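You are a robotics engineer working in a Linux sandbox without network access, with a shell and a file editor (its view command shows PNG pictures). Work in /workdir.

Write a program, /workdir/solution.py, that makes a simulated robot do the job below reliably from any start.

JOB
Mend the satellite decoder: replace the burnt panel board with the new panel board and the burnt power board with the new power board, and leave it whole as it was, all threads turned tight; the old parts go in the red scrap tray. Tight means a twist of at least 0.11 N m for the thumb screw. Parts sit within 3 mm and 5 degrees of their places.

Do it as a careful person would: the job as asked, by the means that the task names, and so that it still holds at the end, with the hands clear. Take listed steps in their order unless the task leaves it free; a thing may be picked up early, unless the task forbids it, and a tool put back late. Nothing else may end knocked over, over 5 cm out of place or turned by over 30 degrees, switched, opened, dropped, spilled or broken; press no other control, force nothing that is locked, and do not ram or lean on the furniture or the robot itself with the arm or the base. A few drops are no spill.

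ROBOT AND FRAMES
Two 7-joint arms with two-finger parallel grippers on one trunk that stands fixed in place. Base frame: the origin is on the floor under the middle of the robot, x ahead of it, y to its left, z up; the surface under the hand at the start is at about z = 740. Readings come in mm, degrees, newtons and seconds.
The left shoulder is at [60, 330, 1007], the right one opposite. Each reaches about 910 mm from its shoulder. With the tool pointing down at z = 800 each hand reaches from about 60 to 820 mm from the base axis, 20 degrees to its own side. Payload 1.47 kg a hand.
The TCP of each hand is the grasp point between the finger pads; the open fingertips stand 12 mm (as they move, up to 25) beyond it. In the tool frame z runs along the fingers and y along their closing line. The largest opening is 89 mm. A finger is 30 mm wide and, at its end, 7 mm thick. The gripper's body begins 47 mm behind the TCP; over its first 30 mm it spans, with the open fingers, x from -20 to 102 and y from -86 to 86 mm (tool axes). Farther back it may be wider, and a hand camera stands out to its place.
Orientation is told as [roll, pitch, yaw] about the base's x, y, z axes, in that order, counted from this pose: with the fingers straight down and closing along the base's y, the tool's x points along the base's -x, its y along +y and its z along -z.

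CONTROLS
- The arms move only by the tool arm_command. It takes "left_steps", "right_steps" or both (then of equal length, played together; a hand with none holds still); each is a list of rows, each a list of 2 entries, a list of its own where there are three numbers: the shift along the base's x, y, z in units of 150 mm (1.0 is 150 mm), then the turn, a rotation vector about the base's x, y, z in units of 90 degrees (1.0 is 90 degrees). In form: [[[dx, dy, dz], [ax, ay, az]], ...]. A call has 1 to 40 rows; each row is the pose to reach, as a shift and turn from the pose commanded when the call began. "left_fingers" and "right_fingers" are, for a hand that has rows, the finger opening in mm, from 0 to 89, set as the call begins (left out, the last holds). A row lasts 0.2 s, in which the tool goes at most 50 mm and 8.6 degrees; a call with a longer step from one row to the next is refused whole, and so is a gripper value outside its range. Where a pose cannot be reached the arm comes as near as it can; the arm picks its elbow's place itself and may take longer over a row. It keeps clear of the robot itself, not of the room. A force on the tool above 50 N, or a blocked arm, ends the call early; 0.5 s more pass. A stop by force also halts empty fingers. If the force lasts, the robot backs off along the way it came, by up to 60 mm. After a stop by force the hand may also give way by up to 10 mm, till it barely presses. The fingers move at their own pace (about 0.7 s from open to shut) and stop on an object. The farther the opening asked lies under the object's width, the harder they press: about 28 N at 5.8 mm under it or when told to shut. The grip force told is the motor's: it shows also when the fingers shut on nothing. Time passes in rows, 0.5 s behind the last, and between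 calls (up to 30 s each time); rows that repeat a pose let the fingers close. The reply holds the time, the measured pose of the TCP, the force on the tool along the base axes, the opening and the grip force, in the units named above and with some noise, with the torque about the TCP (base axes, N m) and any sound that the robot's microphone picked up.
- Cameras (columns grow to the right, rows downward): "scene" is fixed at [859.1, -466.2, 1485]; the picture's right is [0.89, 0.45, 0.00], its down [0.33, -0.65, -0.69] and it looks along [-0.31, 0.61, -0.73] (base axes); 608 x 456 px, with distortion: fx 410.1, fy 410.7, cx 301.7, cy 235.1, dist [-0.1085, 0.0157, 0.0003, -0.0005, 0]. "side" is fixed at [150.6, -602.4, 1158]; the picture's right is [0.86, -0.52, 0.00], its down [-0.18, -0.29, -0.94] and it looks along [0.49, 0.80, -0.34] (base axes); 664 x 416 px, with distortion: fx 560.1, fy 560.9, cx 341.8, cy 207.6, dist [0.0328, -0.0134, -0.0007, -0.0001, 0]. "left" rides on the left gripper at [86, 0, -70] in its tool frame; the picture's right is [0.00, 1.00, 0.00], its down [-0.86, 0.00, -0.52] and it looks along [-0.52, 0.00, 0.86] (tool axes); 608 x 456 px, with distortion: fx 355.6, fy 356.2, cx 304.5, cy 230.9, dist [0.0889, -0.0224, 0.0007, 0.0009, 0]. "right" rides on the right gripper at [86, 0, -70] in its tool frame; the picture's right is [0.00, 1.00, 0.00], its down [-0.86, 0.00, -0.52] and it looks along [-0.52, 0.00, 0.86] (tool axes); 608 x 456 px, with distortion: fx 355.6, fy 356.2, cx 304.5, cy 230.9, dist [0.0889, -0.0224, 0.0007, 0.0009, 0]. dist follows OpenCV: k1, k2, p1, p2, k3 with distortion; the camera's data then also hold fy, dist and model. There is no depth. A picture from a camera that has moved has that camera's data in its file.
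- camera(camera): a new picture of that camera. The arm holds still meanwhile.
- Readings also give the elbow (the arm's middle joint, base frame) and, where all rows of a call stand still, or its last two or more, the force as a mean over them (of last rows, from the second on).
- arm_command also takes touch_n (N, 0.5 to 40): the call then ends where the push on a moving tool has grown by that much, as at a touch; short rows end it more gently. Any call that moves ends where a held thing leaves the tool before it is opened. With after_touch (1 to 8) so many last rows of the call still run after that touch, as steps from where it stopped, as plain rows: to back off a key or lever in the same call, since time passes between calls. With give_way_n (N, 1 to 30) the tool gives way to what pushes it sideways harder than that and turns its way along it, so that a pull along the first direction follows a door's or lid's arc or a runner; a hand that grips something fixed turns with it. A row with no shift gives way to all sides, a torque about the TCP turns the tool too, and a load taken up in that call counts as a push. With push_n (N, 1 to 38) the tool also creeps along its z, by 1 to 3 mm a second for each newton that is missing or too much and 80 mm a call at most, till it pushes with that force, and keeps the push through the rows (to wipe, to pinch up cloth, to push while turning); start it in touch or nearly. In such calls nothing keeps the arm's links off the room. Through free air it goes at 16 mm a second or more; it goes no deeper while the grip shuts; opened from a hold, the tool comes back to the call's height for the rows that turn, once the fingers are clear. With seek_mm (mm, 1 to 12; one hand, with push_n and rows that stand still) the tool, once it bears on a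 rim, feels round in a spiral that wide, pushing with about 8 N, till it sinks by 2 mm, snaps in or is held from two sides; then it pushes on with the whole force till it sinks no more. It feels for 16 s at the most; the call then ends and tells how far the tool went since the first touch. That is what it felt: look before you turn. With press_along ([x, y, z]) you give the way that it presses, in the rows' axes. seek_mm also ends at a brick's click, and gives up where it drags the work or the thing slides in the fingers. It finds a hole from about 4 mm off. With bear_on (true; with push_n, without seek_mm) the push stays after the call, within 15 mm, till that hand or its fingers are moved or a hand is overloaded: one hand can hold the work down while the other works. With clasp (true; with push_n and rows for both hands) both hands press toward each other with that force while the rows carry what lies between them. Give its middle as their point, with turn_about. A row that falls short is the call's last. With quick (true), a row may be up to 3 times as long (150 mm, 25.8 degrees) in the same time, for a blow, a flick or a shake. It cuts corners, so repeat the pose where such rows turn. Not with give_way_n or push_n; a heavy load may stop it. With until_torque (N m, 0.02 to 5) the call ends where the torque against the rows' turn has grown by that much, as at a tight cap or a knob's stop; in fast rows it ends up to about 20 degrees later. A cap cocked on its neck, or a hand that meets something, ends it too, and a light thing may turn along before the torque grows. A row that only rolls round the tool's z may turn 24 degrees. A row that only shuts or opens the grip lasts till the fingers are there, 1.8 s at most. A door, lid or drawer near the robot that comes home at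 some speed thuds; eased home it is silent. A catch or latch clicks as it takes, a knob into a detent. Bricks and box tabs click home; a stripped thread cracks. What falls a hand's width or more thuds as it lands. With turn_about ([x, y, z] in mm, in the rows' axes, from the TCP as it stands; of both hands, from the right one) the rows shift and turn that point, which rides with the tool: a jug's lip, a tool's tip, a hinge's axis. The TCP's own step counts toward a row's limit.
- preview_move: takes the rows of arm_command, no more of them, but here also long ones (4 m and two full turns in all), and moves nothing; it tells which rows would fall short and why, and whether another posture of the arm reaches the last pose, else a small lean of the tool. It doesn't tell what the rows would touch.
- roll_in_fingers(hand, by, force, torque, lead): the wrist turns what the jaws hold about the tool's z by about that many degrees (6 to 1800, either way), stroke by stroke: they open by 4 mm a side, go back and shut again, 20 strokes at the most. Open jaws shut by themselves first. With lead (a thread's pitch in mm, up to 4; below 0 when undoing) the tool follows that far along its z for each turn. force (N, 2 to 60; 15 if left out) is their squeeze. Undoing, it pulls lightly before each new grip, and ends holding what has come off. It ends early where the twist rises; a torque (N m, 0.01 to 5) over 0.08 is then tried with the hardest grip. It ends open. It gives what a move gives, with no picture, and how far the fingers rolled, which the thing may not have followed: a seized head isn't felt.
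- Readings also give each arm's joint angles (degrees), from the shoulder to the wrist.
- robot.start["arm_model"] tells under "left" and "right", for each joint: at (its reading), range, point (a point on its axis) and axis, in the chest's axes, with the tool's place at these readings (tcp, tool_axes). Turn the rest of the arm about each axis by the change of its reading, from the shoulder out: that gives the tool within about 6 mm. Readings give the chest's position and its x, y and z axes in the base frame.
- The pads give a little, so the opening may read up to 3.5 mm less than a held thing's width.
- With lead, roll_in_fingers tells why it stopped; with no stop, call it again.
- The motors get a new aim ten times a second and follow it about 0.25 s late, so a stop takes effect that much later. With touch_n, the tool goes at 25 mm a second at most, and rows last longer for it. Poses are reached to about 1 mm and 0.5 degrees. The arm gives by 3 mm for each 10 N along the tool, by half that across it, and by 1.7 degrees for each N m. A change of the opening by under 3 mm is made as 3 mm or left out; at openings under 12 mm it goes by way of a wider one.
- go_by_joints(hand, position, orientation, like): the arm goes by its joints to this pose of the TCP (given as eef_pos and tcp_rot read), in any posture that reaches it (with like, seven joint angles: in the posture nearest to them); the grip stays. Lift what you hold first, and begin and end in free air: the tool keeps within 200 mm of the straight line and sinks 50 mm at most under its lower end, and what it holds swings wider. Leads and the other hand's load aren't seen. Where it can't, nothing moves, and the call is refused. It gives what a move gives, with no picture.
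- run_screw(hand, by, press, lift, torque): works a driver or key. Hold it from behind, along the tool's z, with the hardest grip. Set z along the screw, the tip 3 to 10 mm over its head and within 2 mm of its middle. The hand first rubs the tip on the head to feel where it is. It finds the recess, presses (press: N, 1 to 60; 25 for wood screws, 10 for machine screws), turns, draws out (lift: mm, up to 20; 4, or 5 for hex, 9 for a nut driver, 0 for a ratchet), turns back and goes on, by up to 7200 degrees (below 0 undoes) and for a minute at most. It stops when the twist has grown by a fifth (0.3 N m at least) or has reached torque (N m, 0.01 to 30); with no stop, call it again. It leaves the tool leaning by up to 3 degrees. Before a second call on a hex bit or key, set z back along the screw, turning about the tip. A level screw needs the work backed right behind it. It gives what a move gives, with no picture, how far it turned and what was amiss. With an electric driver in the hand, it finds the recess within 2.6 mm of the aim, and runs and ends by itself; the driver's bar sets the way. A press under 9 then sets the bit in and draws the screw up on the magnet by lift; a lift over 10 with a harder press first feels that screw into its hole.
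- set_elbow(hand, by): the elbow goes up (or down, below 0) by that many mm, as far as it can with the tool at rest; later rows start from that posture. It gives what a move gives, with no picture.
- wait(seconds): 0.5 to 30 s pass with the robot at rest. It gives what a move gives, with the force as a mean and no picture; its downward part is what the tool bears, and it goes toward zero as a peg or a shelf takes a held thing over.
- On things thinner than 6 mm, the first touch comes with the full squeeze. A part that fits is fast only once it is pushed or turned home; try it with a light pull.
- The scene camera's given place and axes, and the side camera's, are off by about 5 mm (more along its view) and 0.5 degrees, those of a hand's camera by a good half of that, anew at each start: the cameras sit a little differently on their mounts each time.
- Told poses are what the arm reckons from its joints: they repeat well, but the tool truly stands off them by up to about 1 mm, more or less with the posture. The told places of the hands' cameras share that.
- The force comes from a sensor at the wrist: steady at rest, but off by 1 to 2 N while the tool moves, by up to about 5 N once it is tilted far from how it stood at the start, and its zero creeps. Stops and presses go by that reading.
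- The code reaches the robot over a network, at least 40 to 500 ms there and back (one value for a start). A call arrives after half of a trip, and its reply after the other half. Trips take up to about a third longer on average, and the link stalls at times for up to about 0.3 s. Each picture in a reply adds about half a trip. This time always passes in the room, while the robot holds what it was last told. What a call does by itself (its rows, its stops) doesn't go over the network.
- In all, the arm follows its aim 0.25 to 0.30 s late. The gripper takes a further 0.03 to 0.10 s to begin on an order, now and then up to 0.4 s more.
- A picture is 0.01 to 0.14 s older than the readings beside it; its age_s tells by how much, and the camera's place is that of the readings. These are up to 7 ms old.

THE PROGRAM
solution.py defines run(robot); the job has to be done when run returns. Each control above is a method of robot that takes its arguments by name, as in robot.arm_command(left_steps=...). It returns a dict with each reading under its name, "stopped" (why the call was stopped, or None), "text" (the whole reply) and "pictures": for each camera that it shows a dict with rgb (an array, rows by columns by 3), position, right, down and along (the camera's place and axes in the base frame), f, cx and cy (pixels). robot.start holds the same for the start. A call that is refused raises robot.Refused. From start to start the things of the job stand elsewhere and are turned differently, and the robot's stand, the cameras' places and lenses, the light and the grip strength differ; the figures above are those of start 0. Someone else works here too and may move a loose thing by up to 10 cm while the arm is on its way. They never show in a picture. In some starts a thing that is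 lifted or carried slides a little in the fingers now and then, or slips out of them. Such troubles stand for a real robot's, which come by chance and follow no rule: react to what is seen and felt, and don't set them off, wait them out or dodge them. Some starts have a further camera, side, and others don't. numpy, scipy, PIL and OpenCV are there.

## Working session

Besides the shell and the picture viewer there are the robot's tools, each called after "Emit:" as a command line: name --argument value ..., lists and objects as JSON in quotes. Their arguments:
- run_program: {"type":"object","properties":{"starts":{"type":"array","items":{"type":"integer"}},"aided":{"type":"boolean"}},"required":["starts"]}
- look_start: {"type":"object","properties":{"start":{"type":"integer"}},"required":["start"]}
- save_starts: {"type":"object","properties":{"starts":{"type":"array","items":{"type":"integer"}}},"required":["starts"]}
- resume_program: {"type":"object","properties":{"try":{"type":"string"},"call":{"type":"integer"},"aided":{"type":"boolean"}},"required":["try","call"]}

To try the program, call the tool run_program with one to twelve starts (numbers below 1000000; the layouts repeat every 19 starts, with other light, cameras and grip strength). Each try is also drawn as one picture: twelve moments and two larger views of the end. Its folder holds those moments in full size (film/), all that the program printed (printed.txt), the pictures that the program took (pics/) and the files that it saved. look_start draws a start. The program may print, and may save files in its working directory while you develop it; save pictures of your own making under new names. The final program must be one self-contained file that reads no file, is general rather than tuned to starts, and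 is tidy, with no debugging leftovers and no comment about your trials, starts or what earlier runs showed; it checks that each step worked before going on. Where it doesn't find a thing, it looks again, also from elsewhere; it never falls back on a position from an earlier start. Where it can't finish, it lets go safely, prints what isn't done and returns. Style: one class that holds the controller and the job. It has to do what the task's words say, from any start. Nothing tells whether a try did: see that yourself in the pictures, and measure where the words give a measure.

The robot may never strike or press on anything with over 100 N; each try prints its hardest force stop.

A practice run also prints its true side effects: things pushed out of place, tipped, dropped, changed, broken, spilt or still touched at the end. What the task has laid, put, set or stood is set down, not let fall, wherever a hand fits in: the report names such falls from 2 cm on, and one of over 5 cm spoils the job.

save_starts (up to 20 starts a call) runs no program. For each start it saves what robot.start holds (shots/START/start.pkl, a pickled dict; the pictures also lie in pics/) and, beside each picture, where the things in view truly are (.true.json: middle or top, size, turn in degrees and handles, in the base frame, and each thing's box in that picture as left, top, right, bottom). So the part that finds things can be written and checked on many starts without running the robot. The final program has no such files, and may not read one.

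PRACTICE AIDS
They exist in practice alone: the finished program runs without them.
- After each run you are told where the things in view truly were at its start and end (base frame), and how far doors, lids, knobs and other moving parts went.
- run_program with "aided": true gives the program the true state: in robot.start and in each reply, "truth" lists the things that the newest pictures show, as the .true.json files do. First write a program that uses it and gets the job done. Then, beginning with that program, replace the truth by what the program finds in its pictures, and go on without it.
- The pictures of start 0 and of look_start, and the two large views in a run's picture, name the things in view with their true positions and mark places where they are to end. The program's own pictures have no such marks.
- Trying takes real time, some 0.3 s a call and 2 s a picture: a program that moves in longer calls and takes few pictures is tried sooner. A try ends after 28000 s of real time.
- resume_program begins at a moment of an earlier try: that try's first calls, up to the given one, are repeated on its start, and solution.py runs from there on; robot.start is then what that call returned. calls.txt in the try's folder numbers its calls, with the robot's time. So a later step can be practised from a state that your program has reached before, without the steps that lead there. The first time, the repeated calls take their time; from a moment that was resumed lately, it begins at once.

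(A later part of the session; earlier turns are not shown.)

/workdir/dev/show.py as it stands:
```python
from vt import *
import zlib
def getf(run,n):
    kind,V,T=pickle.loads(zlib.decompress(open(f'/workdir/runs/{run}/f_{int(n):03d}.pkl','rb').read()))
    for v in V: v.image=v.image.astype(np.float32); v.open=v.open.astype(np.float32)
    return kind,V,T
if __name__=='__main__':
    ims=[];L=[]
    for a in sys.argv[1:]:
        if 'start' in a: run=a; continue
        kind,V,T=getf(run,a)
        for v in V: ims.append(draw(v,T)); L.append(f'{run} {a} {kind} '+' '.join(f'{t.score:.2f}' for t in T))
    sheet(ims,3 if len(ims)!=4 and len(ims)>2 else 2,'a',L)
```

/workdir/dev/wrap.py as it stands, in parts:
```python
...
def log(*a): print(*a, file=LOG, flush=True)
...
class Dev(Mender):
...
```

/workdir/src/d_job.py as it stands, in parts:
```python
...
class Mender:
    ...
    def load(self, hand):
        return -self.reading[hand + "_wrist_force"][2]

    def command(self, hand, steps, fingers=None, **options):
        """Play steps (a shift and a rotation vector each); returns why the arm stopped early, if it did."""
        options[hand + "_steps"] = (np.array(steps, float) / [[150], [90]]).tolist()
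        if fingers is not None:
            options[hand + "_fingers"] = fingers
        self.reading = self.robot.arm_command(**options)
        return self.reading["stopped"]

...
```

Emit:
run_program --starts '[33,34,7,8,9,10,11,13]' --aided true

```text
start 33: the program ran to its end; ended at 1084 s after 480 calls; force stops 0; side effects: none; picture: runs/031_start33/film.png
truly, at the start (base frame, mm): decoder base middle [575.0, 34.0, 763.0], turned -76.0 degrees; new power board middle [506.0, 463.0, 752.0], turned 149.0 degrees; new panel board middle [366.0, 250.0, 744.0], turned 64.0 degrees; vented cover middle [576.0, 34.0, 774.0], turned -76.0 degrees; thumb screw middle [607.0, 143.0, 789.0], turned -76.0 degrees; thumb screw middle [655.0, -47.0, 789.0], turned -76.0 degrees; red scrap tray top [650.0, -260.0, 744.0], turned -90.0 degrees; scrap tray middle [650.0, -260.0, 754.0], turned -90.0 degrees
truly, at the end (base frame, mm): decoder base middle [576.0, 34.0, 763.0], turned -76.0 degrees; new power board middle [579.0, 91.0, 766.0], turned -76.0 degrees; new panel board middle [526.0, 22.0, 765.0], turned -76.0 degrees; vented cover middle [576.0, 34.0, 774.0], turned -76.0 degrees; thumb screw middle [608.0, 142.0, 789.0], turned -77.0 degrees; thumb screw middle [655.0, -48.0, 789.0], turned -73.0 degrees; burnt panel board middle [602.0, -241.0, 748.0], turned -90.0 degrees; burnt power board middle [681.0, -315.0, 756.0], turned 89.0 degrees; red scrap tray top [650.0, -260.0, 744.0], turned -90.0 degrees; scrap tray middle [650.0, -260.0, 754.0], turned -90.0 degrees; control board middle [390.0, -645.0, 756.0], turned -90.0 degrees
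The decoder is mended.
clock 1084.0 calls 480

start 34: the program ran to its end; ended at 874 s after 413 calls; force stops 0; side effects: none; picture: runs/031_start34/film.png
truly, at the start (base frame, mm): decoder base middle [588.0, 8.0, 763.0], turned -85.0 degrees; new power board middle [644.0, 185.0, 752.0], turned 11.0 degrees; new panel board middle [493.0, 323.0, 748.0], turned -170.0 degrees; vented cover middle [589.0, 9.0, 774.0], turned -85.0 degrees; thumb screw middle [638.0, 111.0, 789.0], turned -85.0 degrees; thumb screw middle [654.0, -85.0, 789.0], turned -85.0 degrees; red scrap tray top [650.0, -260.0, 744.0], turned -90.0 degrees; scrap tray middle [650.0, -260.0, 754.0], turned -90.0 degrees
truly, at the end (base frame, mm): decoder base middle [450.0, -19.0, 763.0], turned -90.0 degrees; new power board middle [445.0, 22.0, 762.0], turned -70.0 degrees; new panel board middle [399.0, -19.0, 765.0], turned -90.0 degrees; vented cover middle [626.0, -17.0, 764.0], turned -90.0 degrees; link plug middle [415.0, -59.0, 773.0], turned -90.0 degrees; thumb screw middle [682.0, 80.0, 779.0], turned -52.0 degrees; thumb screw middle [682.0, -116.0, 779.0], turned -47.0 degrees; burnt panel board middle [604.0, -241.0, 748.0], turned -90.0 degrees; burnt power board middle [660.0, -251.0, 756.0], turned -90.0 degrees; red scrap tray top [650.0, -260.0, 744.0], turned -90.0 degrees; scrap tray middle [650.0, -260.0, 754.0], turned -90.0 degrees; decoder leaflet middle [855.0, 141.0, 873.0], turned -91.0 degrees; control board middle [390.0, -645.0, 756.0], turned -90.0 degrees
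stopped
clock 873.1 calls 413

start 7: the program ran to its end; ended at 954 s after 497 calls; force stops 0; side effects: none; picture: runs/031_start7/film.png
truly, at the start (base frame, mm): decoder base middle [576.0, 83.0, 763.0], turned -94.0 degrees; new power board middle [662.0, 350.0, 752.0], turned -29.0 degrees; new panel board middle [313.0, 256.0, 744.0], turned -28.0 degrees; vented cover middle [577.0, 83.0, 774.0], turned -94.0 degrees; thumb screw middle [640.0, 177.0, 789.0], turned -94.0 degrees; thumb screw middle [627.0, -19.0, 789.0], turned -94.0 degrees; red scrap tray top [650.0, -260.0, 744.0], turned -90.0 degrees
truly, at the end (base frame, mm): decoder base middle [452.0, -20.0, 763.0], turned -90.0 degrees; new power board middle [662.0, 350.0, 752.0], turned -29.0 degrees; new panel board middle [401.0, -20.0, 765.0], turned -90.0 degrees; vented cover middle [629.0, -20.0, 764.0], turned -90.0 degrees; link plug middle [418.0, -60.0, 773.0], turned -90.0 degrees; thumb screw middle [685.0, 79.0, 779.0], turned -62.0 degrees; thumb screw middle [686.0, -117.0, 779.0], turned -67.0 degrees; burnt panel board middle [604.0, -280.0, 748.0], turned -91.0 degrees; burnt power board middle [600.0, -160.0, 785.0], turned -89.0 degrees; red scrap tray top [650.0, -260.0, 744.0], turned -90.0 degrees; scrap tray middle [650.0, -260.0, 754.0], turned -90.0 degrees; control board middle [390.0, -645.0, 756.0], turned -90.0 degrees
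Not done: put the burnt power board in the tray; fit the new power board; put the cover back; tighten thumb screw 1; tighten thumb screw 2; put the decoder back where it stood; draw the hands clear
clock 954.2 calls 497

start 8: the program ran to its end; ended at 848 s after 459 calls; force stops 0; side effects: none; picture: runs/031_start8/film.png
truly, at the start (base frame, mm): decoder base middle [621.0, 140.0, 763.0], turned -124.0 degrees; new power board middle [423.0, 183.0, 752.0], turned 113.0 degrees; new panel board middle [679.0, 433.0, 744.0], turned 68.0 degrees; vented cover middle [622.0, 140.0, 774.0], turned -124.0 degrees; thumb screw middle [724.0, 190.0, 789.0], turned -124.0 degrees; thumb screw middle [615.0, 27.0, 789.0], turned -124.0 degrees; red scrap tray top [650.0, -210.0, 744.0], turned -90.0 degrees; scrap tray middle [650.0, -210.0, 754.0], turned -90.0 degrees
truly, at the end (base frame, mm): decoder base middle [451.0, -20.0, 763.0], turned -90.0 degrees; new power board middle [423.0, 183.0, 752.0], turned 113.0 degrees; new panel board middle [400.0, -20.0, 765.0], turned -90.0 degrees; vented cover middle [626.0, 19.0, 764.0], turned -90.0 degrees; thumb screw middle [683.0, 118.0, 779.0], turned -53.0 degrees; thumb screw middle [670.0, -92.0, 784.0], turned -86.0 degrees; burnt panel board middle [604.0, -190.0, 748.0], turned -90.0 degrees; burnt power board middle [587.0, -134.0, 780.0], turned -90.0 degrees; red scrap tray top [650.0, -210.0, 744.0], turned -90.0 degrees; control board middle [390.0, -595.0, 756.0], turned -90.0 degrees; scrap tray middle [650.0, -210.0, 754.0], turned -90.0 degrees; fence unit panel middle [565.0, -650.0, 766.0], turned -90.0 degrees
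Not done: put the burnt power board in the tray; fit the new power board; put the cover back; tighten thumb screw 1; tighten thumb screw 2; put the decoder back where it stood; draw the hands clear
clock 847.6 calls 459

start 9: the program ran to its end; ended at 1051 s after 524 calls; force stops 0; side effects: none; picture: runs/031_start9/film.png
truly, at the start (base frame, mm): decoder base middle [515.0, -5.0, 763.0], turned -76.0 degrees; new power board middle [507.0, 449.0, 752.0], turned 38.0 degrees; new panel board middle [444.0, 244.0, 745.0], turned -25.0 degrees; vented cover middle [515.0, -5.0, 774.0], turned -76.0 degrees; thumb screw middle [547.0, 103.0, 789.0], turned -76.0 degrees; thumb screw middle [594.0, -87.0, 789.0], turned -76.0 degrees; red scrap tray top [650.0, -310.0, 744.0], turned -90.0 degrees; scrap tray middle [650.0, -310.0, 754.0], turned -90.0 degrees
truly, at the end (base frame, mm): decoder base middle [449.0, -21.0, 763.0], turned -90.0 degrees; new power board middle [507.0, 449.0, 752.0], turned 38.0 degrees; new panel board middle [398.0, -21.0, 765.0], turned -90.0 degrees; vented cover middle [624.0, -21.0, 764.0], turned -90.0 degrees; link plug middle [414.0, -61.0, 773.0], turned -90.0 degrees; thumb screw middle [681.0, 77.0, 779.0], turned -54.0 degrees; thumb screw middle [681.0, -119.0, 779.0], turned -50.0 degrees; burnt panel board middle [604.0, -292.0, 748.0], turned -93.0 degrees; burnt power board middle [623.0, -179.0, 766.0], turned -90.0 degrees; red scrap tray top [650.0, -310.0, 744.0], turned -90.0 degrees; scrap tray middle [650.0, -310.0, 754.0], turned -90.0 degrees
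Not done: put the burnt power board in the tray; fit the new power board; put the cover back; tighten thumb screw 1; tighten thumb screw 2; put the decoder back where it stood; draw the hands clear
clock 1051.4 calls 524

start 10: the program ran to its end; ended at 836 s after 343 calls; force stops 0; side effects: none; picture: runs/031_start10/film.png
truly, at the start (base frame, mm): decoder base middle [604.0, 33.0, 763.0], turned -49.0 degrees; new power board middle [450.0, 481.0, 752.0], turned 42.0 degrees; new panel board middle [419.0, 274.0, 744.0], turned 156.0 degrees; vented cover middle [604.0, 33.0, 774.0], turned -49.0 degrees; thumb screw middle [583.0, 144.0, 789.0], turned -49.0 degrees; thumb screw middle [711.0, -4.0, 789.0], turned -49.0 degrees; red scrap tray top [700.0, -260.0, 744.0], turned -90.0 degrees
truly, at the end (base frame, mm): decoder base middle [602.0, 33.0, 763.0], turned -49.0 degrees; new power board middle [577.0, 85.0, 766.0], turned -49.0 degrees; new panel board middle [563.0, -1.0, 765.0], turned -49.0 degrees; vented cover middle [604.0, 34.0, 774.0], turned -49.0 degrees; thumb screw middle [580.0, 145.0, 789.0], turned -48.0 degrees; thumb screw middle [710.0, -3.0, 789.0], turned -47.0 degrees; burnt panel board middle [651.0, -240.0, 748.0], turned -91.0 degrees; burnt power board middle [730.0, -239.0, 756.0], turned -90.0 degrees; red scrap tray top [700.0, -260.0, 744.0], turned -90.0 degrees; control board middle [440.0, -645.0, 756.0], turned -90.0 degrees; scrap tray middle [700.0, -260.0, 754.0], turned -90.0 degrees
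The decoder is mended.
clock 835.5 calls 343

start 11: the program ran to its end; ended at 940 s after 411 calls; force stops 0; side effects: none; picture: runs/031_start11/film.png
truly, at the start (base frame, mm): decoder base middle [567.0, 87.0, 763.0], turned -63.0 degrees; new power board middle [471.0, 303.0, 752.0], turned 156.0 degrees; new panel board middle [627.0, 281.0, 744.0], turned 9.0 degrees; vented cover middle [567.0, 87.0, 774.0], turned -63.0 degrees; thumb screw middle [574.0, 200.0, 789.0], turned -63.0 degrees; thumb screw middle [662.0, 26.0, 789.0], turned -63.0 degrees; red scrap tray top [700.0, -210.0, 744.0], turned -90.0 degrees; scrap tray middle [700.0, -210.0, 754.0], turned -90.0 degrees
truly, at the end (base frame, mm): decoder base middle [566.0, 88.0, 763.0], turned -63.0 degrees; new power board middle [556.0, 144.0, 766.0], turned -63.0 degrees; new panel board middle [520.0, 65.0, 765.0], turned -63.0 degrees; vented cover middle [567.0, 88.0, 774.0], turned -63.0 degrees; thumb screw middle [572.0, 201.0, 789.0], turned -61.0 degrees; thumb screw middle [661.0, 26.0, 789.0], turned -67.0 degrees; burnt panel board middle [651.0, -189.0, 748.0], turned -91.0 degrees; burnt power board middle [730.0, -183.0, 756.0], turned -89.0 degrees; red scrap tray top [700.0, -210.0, 744.0], turned -90.0 degrees; control board middle [440.0, -595.0, 756.0], turned -90.0 degrees
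The decoder is mended.
clock 940.4 calls 411

start 13: the program ran to its end; ended at 1149 s after 578 calls; force stops 0; side effects: none; picture: runs/031_start13/film.png
truly, at the start (base frame, mm): decoder base middle [563.0, 55.0, 763.0], turned -135.0 degrees; new power board middle [641.0, 292.0, 752.0], turned -7.0 degrees; new panel board middle [591.0, 509.0, 744.0], turned -121.0 degrees; vented cover middle [563.0, 54.0, 774.0], turned -135.0 degrees; thumb screw middle [673.0, 84.0, 789.0], turned -135.0 degrees; thumb screw middle [535.0, -56.0, 789.0], turned -135.0 degrees; red scrap tray top [650.0, -210.0, 744.0], turned -90.0 degrees; scrap tray middle [650.0, -210.0, 754.0], turned -90.0 degrees
truly, at the end (base frame, mm): decoder base middle [436.0, 13.0, 763.0], turned -90.0 degrees; new power board middle [453.0, 67.0, 766.0], turned -90.0 degrees; new panel board middle [385.0, 12.0, 765.0], turned -90.0 degrees; vented cover middle [437.0, 12.0, 774.0], turned -89.0 degrees; thumb screw middle [493.0, 111.0, 789.0], turned -90.0 degrees; thumb screw middle [697.0, -52.0, 748.0], turned -93.0 degrees; burnt panel board middle [604.0, -232.0, 748.0], turned -90.0 degrees; burnt power board middle [679.0, -261.0, 756.0], turned -90.0 degrees; red scrap tray top [650.0, -210.0, 744.0], turned -90.0 degrees; scrap tray middle [650.0, -210.0, 754.0], turned -90.0 degrees; decoder leaflet middle [839.0, 141.0, 873.0], turned -84.0 degrees
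stopped
clock 1149.1 calls 578
```

```bash
cd /workdir; python dev/rep.py 031
```

```text
031_start7 Not done: put the burn | 
     94 DROP cover (0 176 z24 y-1 t0) scr (-97 233 z39 y28 t0) (98 231 z39 y22 t0) 157 BLOCK NP; 
     243 DROP burnt power board (140 148 z45 y1 t8) 284 OW UNSEEN; 319 OW UNSEEN; 354 OW UNSEEN; 389 OW UNSEEN; 424 OW UNSEEN; 459 OW UNSEEN; 494 OW UNSEEN;
031_start8 Not done: put the burn | 
     90 SLIP cover (1 43 z34 y0 t0) scr (-97 102 z50 y39 t0) (99 100 z50 y43 t0) 
     111 DROP cover (-31 152 z24 y-1 t0) scr (-130 210 z39 y36 t0) (67 193 z44 y3 t90) 
     241 DROP burnt power board (114 136 z40 y0 t0) 252 OW MOVED; 285 OW UNSEEN; 318 OW UNSEEN; 351 OW UNSEEN; 384 OW UNSEEN; 417 OW UNSEEN; 456 OW UNSEEN;
031_start9 Not done: put the burn | 213 link plug does not go in; 
     260 DROP burnt power board (158 174 z26 y0 t26) 271 OW MOVED; 318 right arm cannot reach its goal; 373 OW UNSEEN; 422 OW UNSEEN; 433 right hand cannot grip OW as it lies; 474 OW MOVED; 521 OW UNSEEN;
031_start10 The decoder is mended. |
031_start11 The decoder is mended. | 
     210 DROP burnt power board (-43 28 z28 y-2 t15) 
     252 DROP new power board (-148 14 z12 y0 t0) 
     304 DROP cover (-6 141 z30 y4 t4) scr (-109 191 z41 y42 t4) (86 208 z40 y39 t4)
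031_start13 stopped
clock 1149.1 c | 
     94 DROP cover (0 175 z24 y0 t0) scr (-96 231 z39 y35 t0) (99 231 z39 y23 t0) 
     244 DROP new power board (-156 108 z12 y48 t0) 
     299 DROP cover (-11 152 z24 y6 t0) scr (-114 197 z39 y41 t0) (80 218 z39 y29 t0) 331 decoder MOVED; 364 decoder MOVED; 
     394 DROP cover (-10 150 z30 y6 t4) scr (-114 199 z40 y42 t4) (81 219 z40 y28 t4) 
     423 DROP cover (-9 141 z30 y6 t4) scr (-114 189 z40 y43 t4) (68 259 z8 y-3 t90) 455 decoder MOVED; 488 decoder MOVED; 552 screw's head is not between fingers; 565 screw's head is not between fingers; 578 screw's head is not between fingers;
031_start33 The decoder is mended. | 
     225 DROP burnt power board (-28 49 z27 y0 t25) 246 BLOCK OW; 
     291 DROP new power board (-204 27 z14 y-43 t3) 
     344 DROP cover (1 23 z34 y0 t1) scr (-97 80 z50 y39 t1) (98 79 z50 y40 t1) 
     373 DROP cover (-9 139 z30 y6 t4) scr (-112 187 z40 y46 t4) (81 207 z41 y46 t4)
031_start34 stopped
clock 873.1 ca | 
     93 DROP cover (0 34 z34 y0 t1) scr (-98 89 z50 y38 t1) (98 89 z50 y42 t1) 161 left NOHOLD NP; 176 BLOCK NP; 190 BLOCK NP; 205 NP LAY; 
     312 DROP burnt power board (232 210 z16 y0 t0) 
     336 DROP new power board (-41 -4 z22 y20 t123) 377 left hand cannot grip NW as it lies; 386 left hand cannot grip NW as it lies; 395 left hand cannot grip NW as it lies; 404 left hand cannot grip NW as it lies; 413 left hand cannot grip NW as it lies;
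```

```bash
cd /workdir && X="thumb|T link|T burnt|travel|set_f|T red|T scrap|T new p|T control|leaflet"; W=125 dev/lg 031_start8 104 111 "$X"; echo; W=125 dev/lg 031_start13 318 331 "$X"; echo;  W=125 dev/lg 031_start13 420 421 "$X"
```

```text
104 t270 pick>move r 494.0 -19.8 858.7 | 0 0 -91 F 0.3 -0.2 0.6 Tz 0.02 w 64.1 0 q 2 -54 
105 t273 pick>feel r 493.7 -20.2 813.3 | 0 0 -91 F -0.3 -0.4 0.2 Tz 0.01 w 64.1 0 q 2 -53 
 T vented cover [(496, -20, 774, -91, 0)]
107 t276 carry>move r 493.9 -20.5 861.0 | 0 0 -91 F 0.1 0.0 -2.3 Tz 0.01 w 40.0 27 q 2 -53 
 T decoder base [(452, -20, 763, -90, 0)]
 T vented cover [(496, -20, 821, -91, 0)]
108 t280 call>drop r 602.7 11.6 860.0 | 0 0 -90 F -0.3 -0.2 -2.7 Tz 0.0 w 40.0 27 q 0 -57 
 T vented cover [(604, 12, 820, -90, 0)]
109 t281 call>drop r 602.4 11.8 860.9 | 0 0 -90 F -0.4 -0.2 -0.1 Tz 0.02 w 49.7 0 q 0 -57 
 T vented cover [(604, 12, 764, -91, 0)]
110 t282 call>drop r 602.6 11.8 890.8 | 0 0 -90 F -0.2 0.0 0.3 Tz 0.02 w 49.7 0 q 0 -57 
111 t284 call>drop r 602.5 11.5 891.0 | 0 0 -90 F -0.3 -0.2 0.1 Tz 0.02 w 0.0 22 q 0 -57 
DROP 111 cover 15 19
!!!!! 111 RuntimeError('the right hand has no proper hold of the cover')
===== draw the hands clear 111

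318 t618 line_up>carry r 612.9 19.5 840.4 | 1 0 -90 F -0.6 -0.5 -1.9 Tz 0.0 w 40.0 26 q 1 -57 
 T vented cover [(615, 19, 800, -90, 0)]
 T vented cover [(615, 20, 801, -89, 0)]
 fit measure 0.88 [614.1 19.6 766.5] yaw -89.8 tilt [-0. 0.2] moved [ 0.2 0.3 -0.7] [-0.7 0.1 0. ]
 fit measure 0.87 [437.6 19. 740.8] yaw -89.6 tilt [0. 0.2] moved [0.3 0.1 0.1] [ 0. -0. 0.1]
 rel [ 0.5 176.5 25.6] yaw -0.1 tilt [-0.1 -0. ]
322 t626 line_up>slide_cover r 596.1 29.9 818.7 | 0 0 -85 F -0.4 -0.8 -1.8 Tz 0.0 w 40.0 26 q 2 -60 
 T vented cover [(598, 30, 779, -85, 0)]
 fit measure 0.92 [597. 30. 744.8] yaw -84.9 tilt [-0.3 0.1] moved [-0.3 0.1 0.3] [0. 0. 0.]
 fit measure 0.81 [437.8 18.4 740.8] yaw -89.4 tilt [0. 0.2] moved [0.6 0.2 0. ] [ 0. -0. 0.2]
 rel [-10. 159.3 3.8] yaw 4.5 tilt [-0.4 -0. ]
325 t630 line_up>slide_cover r 558.8 17.4 819.3 | 1 0 -89 F 0.4 1.7 -1.8 Tz -0.2 w 40.0 25 q 1 -55 
 T vented cover [(561, 18, 779, -89, 1)]
 fit measure 0.89 [560. 17.9 745. ] yaw -89.4 tilt [0.2 0.6] moved [ 0.2 -0.3 -0.4] [-0. -0. -0.1]
 fit measure 1.00 [436.8 17. 740.9] yaw -89.8 tilt [0.1 0.2] moved [ 1.4 -1. 0.1] [ 0. -0. -0.4]
 rel [ -0.5 123.2 4. ] yaw 0.4 tilt [0.1 0.4]
328 t636 line_up>slide_cover r 438.3 16.8 826.0 | 1 0 -90 F -0.4 -0.7 -2.1 Tz 0.0 w 40.0 26 q 3 -46 
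 T decoder base [(438, 17, 763, -90, 0)]
 T vented cover [(440, 16, 786, -89, 0)]
329 t637 seat>move r 436.9 16.4 826.2 | 1 0 -90 F -0.1 -0.8 -2.0 Tz -0.01 w 40.0 26 q 3 -46 
 T vented cover [(439, 16, 786, -90, 0)]
 fit measure 1.00 [438. 16.1 752.2] yaw -90.1 tilt [ 0.2 -0. ] moved [ 0.2 -0.2 0.3] [ 0.1 -0.1 -0.1]
 fit measure 0.53 [437.2 17. 740.9] yaw -89.5 tilt [0.1 0.2] moved [-0. 0.4 0. ] [-0. 0. 0.3]
 rel [ 0.9 0.7 11.3] yaw -0.6 tilt [ 0.2 -0.2]
!!!!! 331 RuntimeError('the decoder is not where it was')
===== draw the hands clear 331

420 t800 call>drop r 577.5 26.9 818.2 | 0 1 -84 F -0.4 -0.5 -2.0 Tz 0.0 w 40.0 26 q 3 -61 
 T vented cover [(579, 26, 779, -84, 0)]
421 t802 call>drop r 577.5 26.8 818.2 | 0 1 -84 F -0.5 -0.4 0.6 Tz 0.0 w 49.6 0 q 3 -61 
 T vented cover [(579, 26, 770, -84, 4)]
```

```bash
cd /workdir && X="thumb|T link|T burnt|travel|T red|T scrap|T new pow|T control|leaflet|T vent|T dec"; W=135 dev/lg 031_start7 150 157 "$X"; echo; W=135 dev/lg 031_start34 153 176 "$X|clear_h|rise"; echo; W=135 dev/lg 031_start9 180 213 "thumb|T burnt|travel|T red|T scrap|T new pow|T control|leaflet|T vent|T dec|fit measure|seat>move" | head -34
```

```text
152 t393 look>set_fingers l 303.1 259.7 895.4 | 0 0 90 F 0.4 -0.6 0.4 Tz 0.0 w 88.7 0 q -1 -74 
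 recognise new panel board 1 0s 1.00 0.27 [312.4 254.8 747.8] yaw -28.2 tilt [90. -0.]
 fit confirm 1.00 [312.4 255. 747.4] yaw -28.2 tilt [89.9 0.1] moved [-0.1 -0.4 -0.2] [-0.1 0. -0.2]
 fit confirm 1.00 [312.4 255.1 747.5] yaw -28.2 tilt [89.9 0.1] moved [-0.1 0.1 -0.1] [-0. -0. -0.]
156 t400 pick>move l 351.7 233.7 810.5 | 0 0 152 F 0.8 -0.4 -0.1 Tz 0.0 w 37.6 0 q 1 -10 
157 t403 pick>feel l 352.3 233.7 773.3 | 0 0 152 F 0.7 -0.3 1.3 Tz 0.0 w 38.1 0 q 1 -10 TOUCH
 T new panel board [(377, 239, 744, -28, 90)]
!!!!! 157 RuntimeError('something is in the way of the fingers at the new panel board')
===== draw the hands clear 157

155 t383 look>set_fingers l 497.4 325.7 896.3 | 0 0 60 F -0.8 -0.1 -0.2 Tz -0.01 w 89.0 0 q -6 -120 
 recognise new panel board 1 0s 1.00 0.27 [494.1 323. 751.1] yaw -170.0 tilt [89.9 0.5]
 fit confirm 0.99 [494. 323.2 750.6] yaw -169.7 tilt [89.9 -0.3] moved [ 0. -0.5 0.2] [-0.1 0.3 1. ]
 fit confirm 1.00 [494. 323.4 750.7] yaw -169.8 tilt [89.9 -0.3] moved [-0. 0.2 0.2] [ 0. -0.1 0. ]
159 t390 pick>move l 538.4 330.7 815.0 | 0 0 -170 F -0.9 -0.1 -0.2 Tz -0.01 w 38.1 0 q 0 10 
 T new panel board [(475, 262, 747, -167, 92)]
160 t394 pick>feel l 538.7 331.4 769.6 | 0 0 -170 F -0.7 -0.1 -0.4 Tz 0.0 w 38.1 0 q 0 10 
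161 t395 take_hold>set_fingers l 538.8 331.4 769.6 | 0 0 -170 F -0.8 0.1 -0.4 Tz 0.0 w 23.0 0 q 0 10 
!!!!! 161 RuntimeError('the left hand has no proper hold of the new panel board')
===== draw the hands clear 161
===== fit the new panel board 165
167 t406 look>set_fingers l 493.1 321.7 895.9 | 0 0 60 F -0.9 -0.5 0.1 Tz -0.01 w 89.0 0 q 6 -119 
 recognise new panel board 1 0s 0.98 0.20 [478.5 261.9 749.7] yaw -166.6 tilt [89.7 0.5]
 recognise new panel board 1 0s 1.00 0.26 [476.7 260.8 751.9] yaw -166.1 tilt [91.3 2.9]
 recognise decoder 1 1s 1.00 0.37 [449.9 -19.6 740.2] yaw -90.3 tilt [ 0.2 -0. ]
 fit confirm 1.00 [476. 261.1 750.3] yaw -167.2 tilt [91.4 5.6] moved [ 0.8 -1.5 0.5] [ 0.3 -1.1 -3.4]
 fit confirm 1.00 [475.7 261. 750.4] yaw -167.1 tilt [91.4 5.6] moved [ 0.3 0.2 -0. ] [-0. 0. -0.]
175 t421 pick>move l 424.1 250.2 808.0 | -1 -7 13 F -1.1 -0.3 -0.1 Tz 0.0 w 38.4 0 q 1 -151 
176 t424 pick>feel l 429.4 250.9 767.1 | -1 -7 13 F -0.7 -0.1 1.1 Tz 0.0 w 38.4 0 q 0 -148 TOUCH
!!!!! 176 RuntimeError('something is in the way of the fingers at the new panel board')
===== draw the hands clear 176

180 t432 line_up>carry r 422.4 -61.0 832.7 | 0 0 -180 F -0.4 -0.1 -0.1 Tz 0.02 w 23.9 28 q 27 41 
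 T link plug [(414, -62, 807, -90, 1)]
 T new panel board [(398, -21, 765, -90, 1)]
 rel [ 40.4 -21.2 56.3] yaw 0.1 tilt [-0.9 -0.3]
 T link plug [(413, -61, 788, -90, 0)]
 T link plug [(414, -61, 788, -90, 0)]
 rel [ 39.8 -22. 38.3] yaw -0.3 tilt [-0.1 -0.1]
187 t442 seat>lower r 423.4 -60.7 806.6 | -1 1 180 F -0.4 -0.1 0.6 Tz 0.01 w 23.9 28 q 26 43 TOUCH
 T link plug [(415, -61, 780, -90, 0)]
 T link plug [(415, -61, 793, -90, 0)]
 T link plug [(414, -62, 787, -90, 0)]
 T link plug [(414, -62, 788, -90, 0)]
 rel [ 40.2 -20.7 38.4] yaw 0.2 tilt [-0.6 -0.1]
192 t447 seat>lower r 422.7 -60.2 806.7 | 0 1 180 F 0.4 0.0 0.4 Tz 0.01 w 23.9 28 q 25 44 TOUCH
 T link plug [(415, -61, 780, -90, 1)]
 T link plug [(414, -61, 792, -90, 1)]
 T link plug [(413, -61, 786, -90, 1)]
 rel [ 39.5 -20.9 38. ] yaw -0.0 tilt [0.7 0.1]
197 t453 seat>lower r 423.3 -61.2 805.0 | 0 1 180 F 0.0 0.2 1.5 Tz 0.01 w 23.9 28 q 25 44 TOUCH
 T link plug [(415, -62, 779, -90, 0)]
 T link plug [(415, -62, 792, -90, 0)]
 T link plug [(412, -61, 786, -90, 0)]
 rel [ 40.1 -21.3 38.3] yaw -0.0 tilt [ 0.5 -0.1]
202 t458 seat>lower r 422.5 -59.8 807.0 | 0 1 180 F 0.6 0.4 0.2 Tz 0.0 w 23.9 28 q 25 44 TOUCH
 T new panel board [(398, -21, 765, -90, 2)]
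 T link plug [(414, -60, 781, -90, 0)]
 T link plug [(414, -60, 791, -90, 0)]
 T link plug [(413, -61, 786, -90, 0)]
 rel [ 39.1 -20.7 37.8] yaw 0.0 tilt [0.4 0.1]
207 t463 seat>lower r 422.4 -61.0 805.4 | 0 0 180 F 2.4 0.1 1.5 Tz 0.01 w 23.9 28 q 25 43 TOUCH
 T new panel board [(398, -21, 765, -90, 3)]
 T link plug [(414, -62, 779, -90, 1)]
 T new panel board [(397, -21, 765, -90, 3)]
 T link plug [(412, -63, 791, -90, 1)]
```

```bash
cd /workdir && python - <<'E'
import glob,re
for f in sorted(glob.glob('runs/02[6-9]*/log.txt')+glob.glob('runs/03*/log.txt')):
    t=open(f).read()
    if 'link plug back' not in t: continue
    t=t[t.index('===== put the link plug back'):]; t=t[:t.index('===== put the burnt power')] if '===== put the burnt power' in t else t
    out=[];z=None;rel=None
    for l in t.split('\n'):
        p=l.split()
        if l.startswith('   rel'): rel=[float(x) for x in re.search(r'\[(.*?)\]',l)[1].split()]
        elif len(p)>6 and p[1][0]=='t' and p[3]=='r':
            if 'seat>lower' in p[2]: out.append('%.1f'%(float(p[6])-(z-rel[2]+22.5))); home=z-rel[2]+22.5
            if 'snap_in>lower' in p[2]: out.append('S%.1f%s'%(float(p[6])-home,'' if 'snap' in l[60:] else '?'))
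            z=float(p[6])
    print(f.split('/')[1][1:].replace('_start',':'),*out,end=' | ')
E
cd dev; python show.py 031_start13 331 327 && echo ok
```

```text
26:12 6.7 S0.4 | 26:14 7.3 S1.0 | 26:19 6.3 S0.0 | 26:20 7.0 S0.4 | 26:21 6.8 S0.8 | 26:22 7.9 8.4 7.3 S1.1 | 26:23 7.1 S0.6 | 26:24 8.1 9.1 7.3 S0.8 | 26:25 6.6 S0.1 | 26:26 6.6 S0.1 | 26:27 7.5 6.3 S0.0 | 26:28 7.0 S1.0 | 28:12 7.0 S0.6 | 28:19 7.6 6.7 S0.5 | 28:20 6.7 S-0.5 | 28:25 7.3 S0.4 | 28:27 7.4 S-0.8 | 28:33 7.9 8.1 7.3 S0.8 | 28:34 6.7 S0.3 | 29:33 6.5 S3.1? S2.6? | 29:4 7.8 6.5 S0.2 | 29:5 6.5 S0.1 | 31:10 6.5 S2.2 | 31:11 7.7 5.9 S-0.3 | 31:13 7.2 S5.3? 6.5 S2.8 | 31:33 6.4 S6.3? 6.4 S2.5 | 31:34 6.4 S5.9? 6.9 S5.7? 9.0 6.9 S6.8? 6.7 S0.5 | 31:7 7.4 S-0.4 | 31:8 6.9 S2.5 | 31:9 8.3 9.0 7.8 10.3 8.5 8.4 5.5 S1.6 | ok
```

```bash
cd /workdir && for r in 028_start34 031_start34 031_start33; do awk '/===== put the link plug back/{f=1} /===== put the burnt power/{f=0} f' runs/$r/log.txt | grep -E "recognise link|confirm|take_hold|rel |seat>lower|snap_in|T link" | sed -E 's/[a-z_]+>([a-z_]+>[a-z_]+ )/\1/; s/\.0([,)])/\1/g; s/  +/ /g' | cut -c1-120 | head -19; echo; done
```

```text
 recognise link plug 4 0.98 0.00 [ 489. -240.9 740.5] yaw -89.7 tilt [21. -0.]
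 fit confirm 0.99 [ 489.1 -240.4 739. ] yaw -90.3 tilt [21.3 -0.3] moved [-0.5 -0.4 -1.5] [ 0.3 -0.5 -0.5]
 fit confirm 1.00 [ 489.4 -240.4 739.1] yaw -90.3 tilt [21.3 -0.3] moved [ 0. 0.3 -0.1] [-0. 0. 0.]
183 t426 take_hold>set_fingers r 473.6 -240.0 771.5 | 0 21 180 F -1.0 -0.1 0.0 Tz -0.01 w 24.0 28 q 0 76 
 T link plug [(474, -240, 746, -90, 21)]
 T link plug [(474, -240, 774, -90, 21)]
 T link plug [(415, -59, 808, -90, 1)]
 T link plug [(415, -60, 808, -90, 1)]
 rel [ 40.6 -21.8 57.3] yaw -0.1 tilt [-1.4 -0.1]
 T link plug [(416, -59, 789, -90, 1)]
 T link plug [(415, -58, 789, -90, 1)]
 rel [ 39.4 -20.7 39.4] yaw -0.1 tilt [-0.6 0.3]
192 t442 seat>lower r 423.8 -58.0 803.6 | 0 2 -180 F 0.0 -0.2 1.8 Tz 0.01 w 24.0 28 q 26 46 TOUCH
 T link plug [(416, -58, 779, -90, 1)]
193 t445 snap_in>lower r 423.9 -58.5 797.2 | 0 2 -180 F 0.4 -0.4 1.8 Tz 0.0 w 24.0 28 q 26 47 TOUCH heard: snap
 T link plug [(416, -59, 773, -90, 1)]
 T link plug [(416, -59, 773, -90, 0)]
 rel [ 39.7 -21.3 22.2] yaw 0.0 tilt [0. 0.1]

 recognise link plug 1 1s 0.98 0.00 [ 489.3 -240.4 740.5] yaw -89.7 tilt [21. -0.]
 fit confirm 0.99 [ 489.3 -239.9 739. ] yaw -89.9 tilt [20.9 -0.3] moved [-0.6 -0.6 -1.5] [-0.1 -0.3 -0.1]
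 fit confirm 1.00 [ 489.5 -239.8 739. ] yaw -89.7 tilt [20.9 -0.3] moved [-0. 0.2 -0. ] [-0. 0.1 0.1]
257 t580 take_hold>set_fingers r 474.1 -240.1 771.8 | 1 21 -180 F -1.5 -0.2 -0.1 Tz 0.0 w 24.0 27 q -4 70 
 T link plug [(475, -240, 746, -90, 21)]
 T link plug [(475, -240, 773, -90, 21)]
 T link plug [(415, -58, 808, -90, 1)]
 T link plug [(415, -59, 808, -90, 1)]
 rel [ 39.8 -21.8 56.7] yaw -0.0 tilt [-0.9 0.6]
 T link plug [(416, -59, 789, -90, 1)]
 rel [ 40.1 -20.4 39.1] yaw 0.0 tilt [-0.6 0.1]
266 t596 seat>lower r 423.3 -57.9 803.8 | 0 2 180 F -0.1 -0.3 1.9 Tz 0.0 w 24.0 28 q 25 46 TOUCH
 T link plug [(415, -58, 779, -90, 2)]
267 t599 snap_in>lower r 423.3 -58.0 803.3 | 0 2 180 F -0.9 -1.1 3.4 Tz 0.0 w 24.0 28 q 25 46 TOUCH
 T link plug [(415, -58, 778, -90, 2)]
268 t600 snap_in>move r 422.8 -58.2 808.6 | 0 2 180 F 0.0 -0.4 0.2 Tz 0.01 w 24.0 29 q 25 45 
 T link plug [(415, -58, 784, -90, 2)]
 T link plug [(416, -58, 798, -90, 2)]
 T link plug [(414, -58, 787, -90, 2)]

 recognise link plug 1 0s 0.98 0.00 [ 489.8 -239.1 740.5] yaw -90.4 tilt [21. 0.]
 fit confirm 0.99 [ 489.8 -239.7 738.7] yaw -90.2 tilt [20.8 0.6] moved [ 0.7 -0.7 -1.7] [-0.2 0.7 -0. ]
 fit confirm 1.00 [ 489.9 -239.7 738.8] yaw -90.2 tilt [20.8 0.6] moved [0. 0.1 0. ] [-0. -0. -0.]
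192 t417 take_hold>set_fingers r 475.0 -240.4 771.9 | -1 21 180 F -0.8 0.0 0.3 Tz -0.03 w 24.1 28 q -8 68 
 T link plug [(474, -240, 746, -90, 21)]
 T link plug [(475, -240, 773, -90, 21)]
 T link plug [(417, -58, 809, -90, 1)]
 rel [ 39.1 -22.1 57.7] yaw 0.0 tilt [-0.9 -0.5]
 T link plug [(417, -59, 790, -90, 1)]
 rel [ 40.4 -20.9 39.4] yaw -0.0 tilt [-0.6 0. ]
201 t433 seat>lower r 427.4 -58.0 803.6 | 0 1 180 F -1.0 -0.3 1.2 Tz -0.02 w 24.1 28 q 22 44 TOUCH
 T link plug [(418, -58, 779, -90, 1)]
202 t435 snap_in>lower r 427.4 -58.0 803.5 | 0 1 180 F -1.5 -0.5 2.7 Tz -0.02 w 24.1 28 q 22 44 TOUCH
203 t436 snap_in>move r 427.2 -58.9 809.0 | 0 1 180 F -0.8 0.2 0.1 Tz -0.02 w 24.1 28 q 22 43 
 T link plug [(418, -58, 784, -90, 1)]
 T link plug [(418, -58, 798, -90, 1)]
 T link plug [(417, -59, 788, -90, 1)]
 rel [ 40.1 -20.7 38.6] yaw -0.1 tilt [ 0.2 -0.4]
208 t442 seat>lower r 427.3 -59.0 803.3 | 0 1 180 F -0.8 -0.1 1.7 Tz -0.01 w 24.1 28 q 22 44 TOUCH
```

View /workdir/v/a.png

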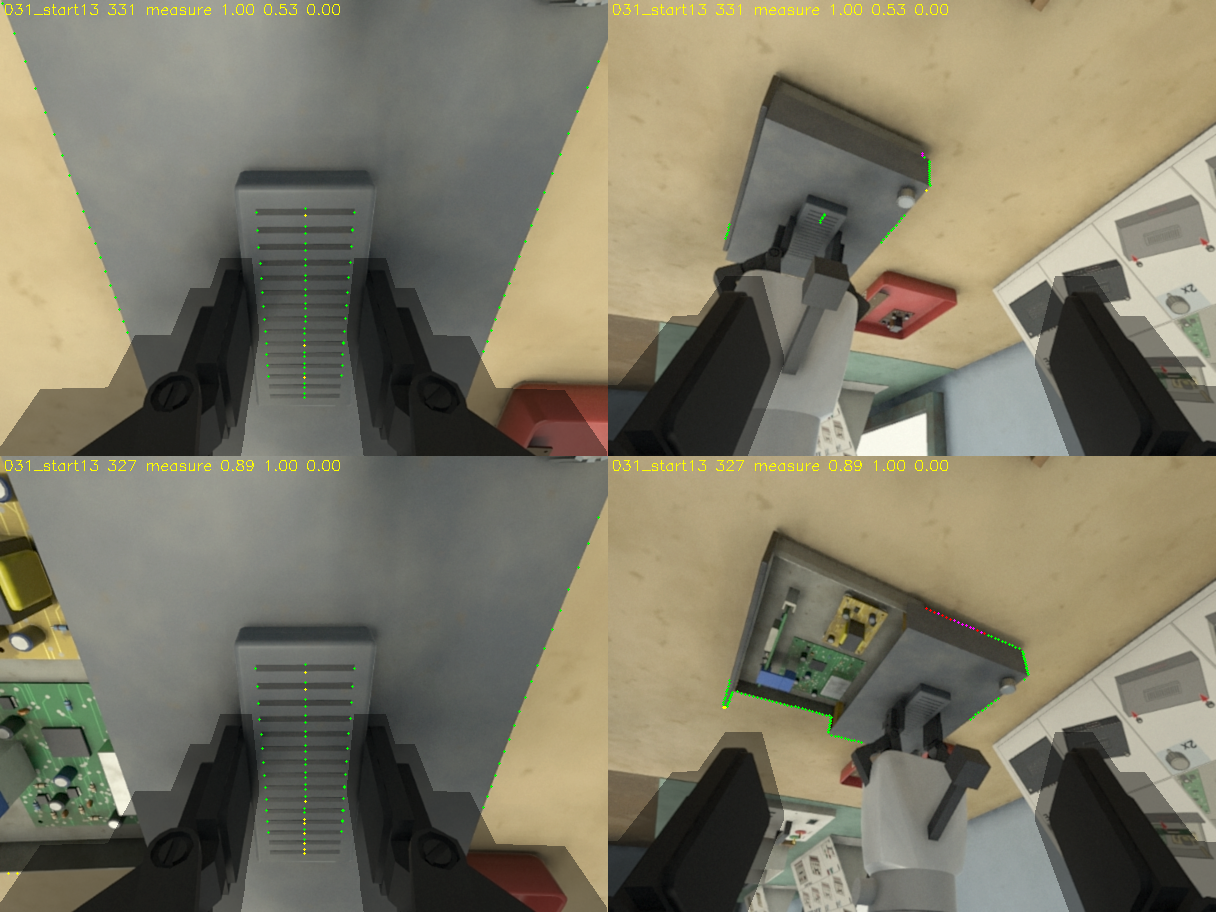

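```bash
cd /workdir && python - <<'E'
import glob,re
for f in sorted(glob.glob('runs/02[89]*/log.txt')+glob.glob('runs/031*/log.txt')):
    t=open(f).read()
    if '===== put the link plug back' not in t: continue
    i=t.index('===== put the link plug back'); a=t[:i].split('\n'); b=t[i:].split('\n')
    rel=[l for l in a if l.startswith('   rel')][-1]; k=next(n for n,l in enumerate(b) if 'snap_in>lower' in l); r2=[l for l in b[:k] if l.startswith('   rel')][-1]
    n=int(b[k].split()[0]); C=[l.split() for l in open(f.replace('log.txt','calls.txt'))]
    print(f.split('/')[1],re.sub(' +',' ',rel[7:]),'| plug',re.sub(' +',' ',r2[7:]),'| %.1fs'%(float(C[n-1][1])-float(C[n-2][1])),' '.join(b[k].split()[11:15]),'snap' in b[k][70:])
E
diff src_028/d_job.py src/d_job.py | grep -n "snap\|lower" 
```

```text
028_start12 [ 0.6 -46.9 25.7] yaw 0.1 tilt [ 0.3 -0. ] | plug [ 39.5 -21.4 37.7] yaw 0.1 tilt [0.7 0.1] | 2.7s F -0.7 -0.4 1.3 True
028_start19 [ 0. -46.4 26. ] yaw 0.3 tilt [ 0.3 -0.1] | plug [ 39.3 -21.7 37.8] yaw -0.7 tilt [0.5 0.1] | 2.7s F 0.0 0.0 1.7 True
028_start20 [ 0.1 -46.4 26.1] yaw -0.1 tilt [ 0.4 -0.1] | plug [ 39.6 -21.2 38.3] yaw 0.1 tilt [-1.3 -0.2] | 2.4s F -0.8 2.2 -0.5 True
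028_start25 [ -0.2 -47.2 25. ] yaw -0.1 tilt [ 0.2 -0. ] | plug [ 39.8 -20.6 38.6] yaw -0.2 tilt [-0.4 0. ] | 2.8s F 0.1 0.5 0.9 True
028_start27 [ 0.2 -47.6 25.7] yaw -0.1 tilt [ 0.1 -0. ] | plug [ 40.3 -20.8 38.5] yaw -0.1 tilt [-0.4 -0.4] | 2.3s F -0.5 -0.4 0.5 True
028_start33 [ 0.1 -46.4 26.1] yaw 0.3 tilt [ 0.3 -0. ] | plug [ 40. -20.1 38.5] yaw 0.2 tilt [0.3 0.1] | 2.7s F -0.3 -0.2 1.6 True
028_start34 [ -0.7 -47.2 25.1] yaw 0.0 tilt [0.1 0.1] | plug [ 39.4 -20.7 39.4] yaw -0.1 tilt [-0.6 0.3] | 2.7s F 0.4 -0.4 1.8 True
029_start33 [ -0.6 -46.6 25.8] yaw 0.0 tilt [ 0.3 -0. ] | plug [ 39.8 -20.9 39.3] yaw 0.1 tilt [-0.5 -0.3] | 2.0s F -1.6 -0.8 -3.1 False
029_start4 [ 0.3 -46.5 26.1] yaw 0.0 tilt [ 0.1 -0.1] | plug [ 40. -21. 38.] yaw 0.2 tilt [0.7 0. ] | 3.2s F 0.6 0.4 0.9 True
029_start5 [ -0.2 -46.4 26.8] yaw 0.1 tilt [0.1 0. ] | plug [ 38.9 -20.8 38.7] yaw 0.4 tilt [-0.7 0. ] | 2.7s F 0.3 -0.4 1.3 True
031_start10 [ 0.4 -46.3 26.1] yaw -0.3 tilt [ 0.2 -0.1] | plug [ 39.7 -20.4 38.6] yaw 0.1 tilt [-0.9 -0.1] | 2.1s F -0.6 -0.9 -3.6 True
031_start11 [ 0.2 -46.2 26.2] yaw 0.2 tilt [ 0.1 -0.1] | plug [ 40. -20.2 37.9] yaw -0.2 tilt [ 0.2 -0.2] | 2.7s F 0.0 -0.1 1.2 True
031_start13 [ 0.1 -46.3 26.4] yaw -0.1 tilt [ 0.1 -0.1] | plug [ 39.3 -20.9 39.2] yaw 0.2 tilt [ 0.4 -0. ] | 2.1s F -1.4 -1.0 3.2 False
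031_start33 [ -0.2 -46.1 26.3] yaw -0.2 tilt [ 0.4 -0.1] | plug [ 40.4 -20.9 39.4] yaw -0.0 tilt [-0.6 0. ] | 2.1s F -1.5 -0.5 2.7 False
031_start34 [ -0.3 -46.4 26.1] yaw 0.1 tilt [ 0.3 -0.1] | plug [ 40.1 -20.4 39.1] yaw 0.0 tilt [-0.6 0.1] | 2.2s F -0.9 -1.1 3.4 False
031_start7 [ -0.1 -46.6 26.2] yaw 0.1 tilt [ 0.3 -0.1] | plug [ 39.5 -20.8 39. ] yaw -0.4 tilt [-0.5 0.1] | 2.9s F 0.0 -1.3 1.9 True
031_start8 [ -0.1 -47.2 26. ] yaw -0.1 tilt [ 0.2 -0. ] | plug [ 39.8 -21. 38.6] yaw 0.2 tilt [-0.4 -0.2] | 2.0s F -0.6 -0.6 -3.5 True
031_start9 [ -0.6 -46. 26.7] yaw -0.3 tilt [ 0.2 -0.1] | plug [ 40.3 -19.3 39.8] yaw -0.0 tilt [-1.1 -0.2] | 2.3s F -0.8 -0.7 -3.5 True
83:>         self.lower(hand, press, 3)
```

```bash
cd /workdir && ls runs/031_start33/state_1* && cat > dev/x4.py <<'E'

def probe(s):
    h='right'
    for _ in range(9):
        s.command(h,[((0,0,-1.3),(0,0,0))]*3)
        log('torque',s.reading['right_wrist_torque'])
        if s.load(h)<-34: break
Dev.steps=lambda s:[('probe',probe,s)]
E
S=$(ls runs/031_start33/state_18* | tail -1); cp $S runs/031_start33/state_201.pkl; python build.py dev resume=031_start33:201 extra=dev/x4.py
```

```text
runs/031_start33/state_115.pkl
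runs/031_start33/state_133.pkl
runs/031_start33/state_183.pkl
```

Emit:
resume_program --try "031_start33" --call 201 --aided true

```text
start 33: the program ran to its end; ended at 444 s after 9 calls; force stops 0; side effects: sat link is still touched; picture: runs/032_start33/film.png
truly, at the start (base frame, mm): decoder base middle [575.0, 34.0, 763.0], turned -76.0 degrees; new power board middle [506.0, 463.0, 752.0], turned 149.0 degrees; new panel board middle [366.0, 250.0, 744.0], turned 64.0 degrees; vented cover middle [576.0, 34.0, 774.0], turned -76.0 degrees; thumb screw middle [607.0, 143.0, 789.0], turned -76.0 degrees; thumb screw middle [655.0, -47.0, 789.0], turned -76.0 degrees; red scrap tray top [650.0, -260.0, 744.0], turned -90.0 degrees; scrap tray middle [650.0, -260.0, 754.0], turned -90.0 degrees
truly, at the end (base frame, mm): decoder base middle [452.0, -19.0, 763.0], turned -90.0 degrees; new power board middle [506.0, 463.0, 752.0], turned 149.0 degrees; new panel board middle [402.0, -19.0, 765.0], turned -90.0 degrees; vented cover middle [628.0, -19.0, 764.0], turned -91.0 degrees; link plug middle [418.0, -59.0, 772.0], turned -90.0 degrees; thumb screw middle [685.0, 79.0, 779.0], turned -51.0 degrees; thumb screw middle [683.0, -117.0, 779.0], turned -51.0 degrees; burnt panel board middle [602.0, -241.0, 748.0], turned -90.0 degrees; burnt power board middle [468.0, 37.0, 766.0], turned -90.0 degrees; red scrap tray top [650.0, -260.0, 744.0], turned -90.0 degrees; decoder leaflet middle [818.0, 126.0, 873.0], turned -91.0 degrees; scrap tray middle [650.0, -260.0, 754.0], turned -90.0 degrees
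The decoder is mended.
clock 444.3 calls 210
```

```bash
cd /workdir && grep -vE "T (thumb|burnt|red|scrap|new pow|vent|control)" runs/032_start33/log.txt | cut -c1-130
```

```text
===== probe 201
202 t434 action>probe r 427.4 -58.7 803.5 | 0 1 180 F -1.6 0.2 3.0 Tz -0.01 w 24.1 27 q 22 44 
      T decoder base [(452.0, -19.0, 763.0, -90.0, 0)]
      T new panel board [(401.0, -19.0, 765.0, -90.0, 1)]
      T decoder leaflet [(818.0, 126.0, 873.0, -91.0, 0)]
torque [0.02, -0.12, -0.01]
203 t435 action>probe r 427.2 -58.5 802.7 | 0 1 180 F -2.6 -0.3 5.0 Tz -0.01 w 24.1 28 q 22 44 
torque [0.0, -0.1, -0.01]
204 t437 action>probe r 427.3 -58.4 802.5 | 0 1 180 F -3.2 -1.0 7.2 Tz -0.02 w 24.1 28 q 22 44 
torque [0.01, -0.06, -0.02]
205 t438 action>probe r 427.3 -58.4 802.5 | 0 1 180 F -4.4 -1.9 9.7 Tz -0.01 w 24.1 28 q 22 44 
torque [-0.01, -0.04, -0.01]
206 t439 action>probe r 427.3 -58.5 802.4 | 0 1 180 F -6.0 -3.2 14.1 Tz -0.01 w 24.1 28 q 22 44 
torque [-0.04, 0.01, -0.01]
207 t440 action>probe r 427.3 -58.5 802.3 | 0 1 180 F -7.0 -4.0 16.3 Tz -0.01 w 24.1 28 q 22 44 
torque [-0.03, 0.02, -0.01]
208 t442 action>probe r 427.4 -58.6 802.2 | 0 1 180 F -7.9 -4.6 18.7 Tz -0.01 w 24.1 28 q 22 44 
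torque [-0.06, 0.05, -0.01]
209 t443 action>probe r 427.4 -58.8 802.2 | 0 1 180 F -8.6 -5.4 20.7 Tz -0.01 w 24.1 28 q 22 44 
      T new panel board [(402.0, -19.0, 765.0, -90.0, 1)]
torque [-0.07, 0.09, -0.01]
210 t444 action>probe r 427.8 -59.4 797.0 | 0 1 180 F -5.0 -3.7 12.2 Tz -0.02 w 24.1 27 q 21 44  heard: snap
torque [-0.07, -0.01, -0.02]
```

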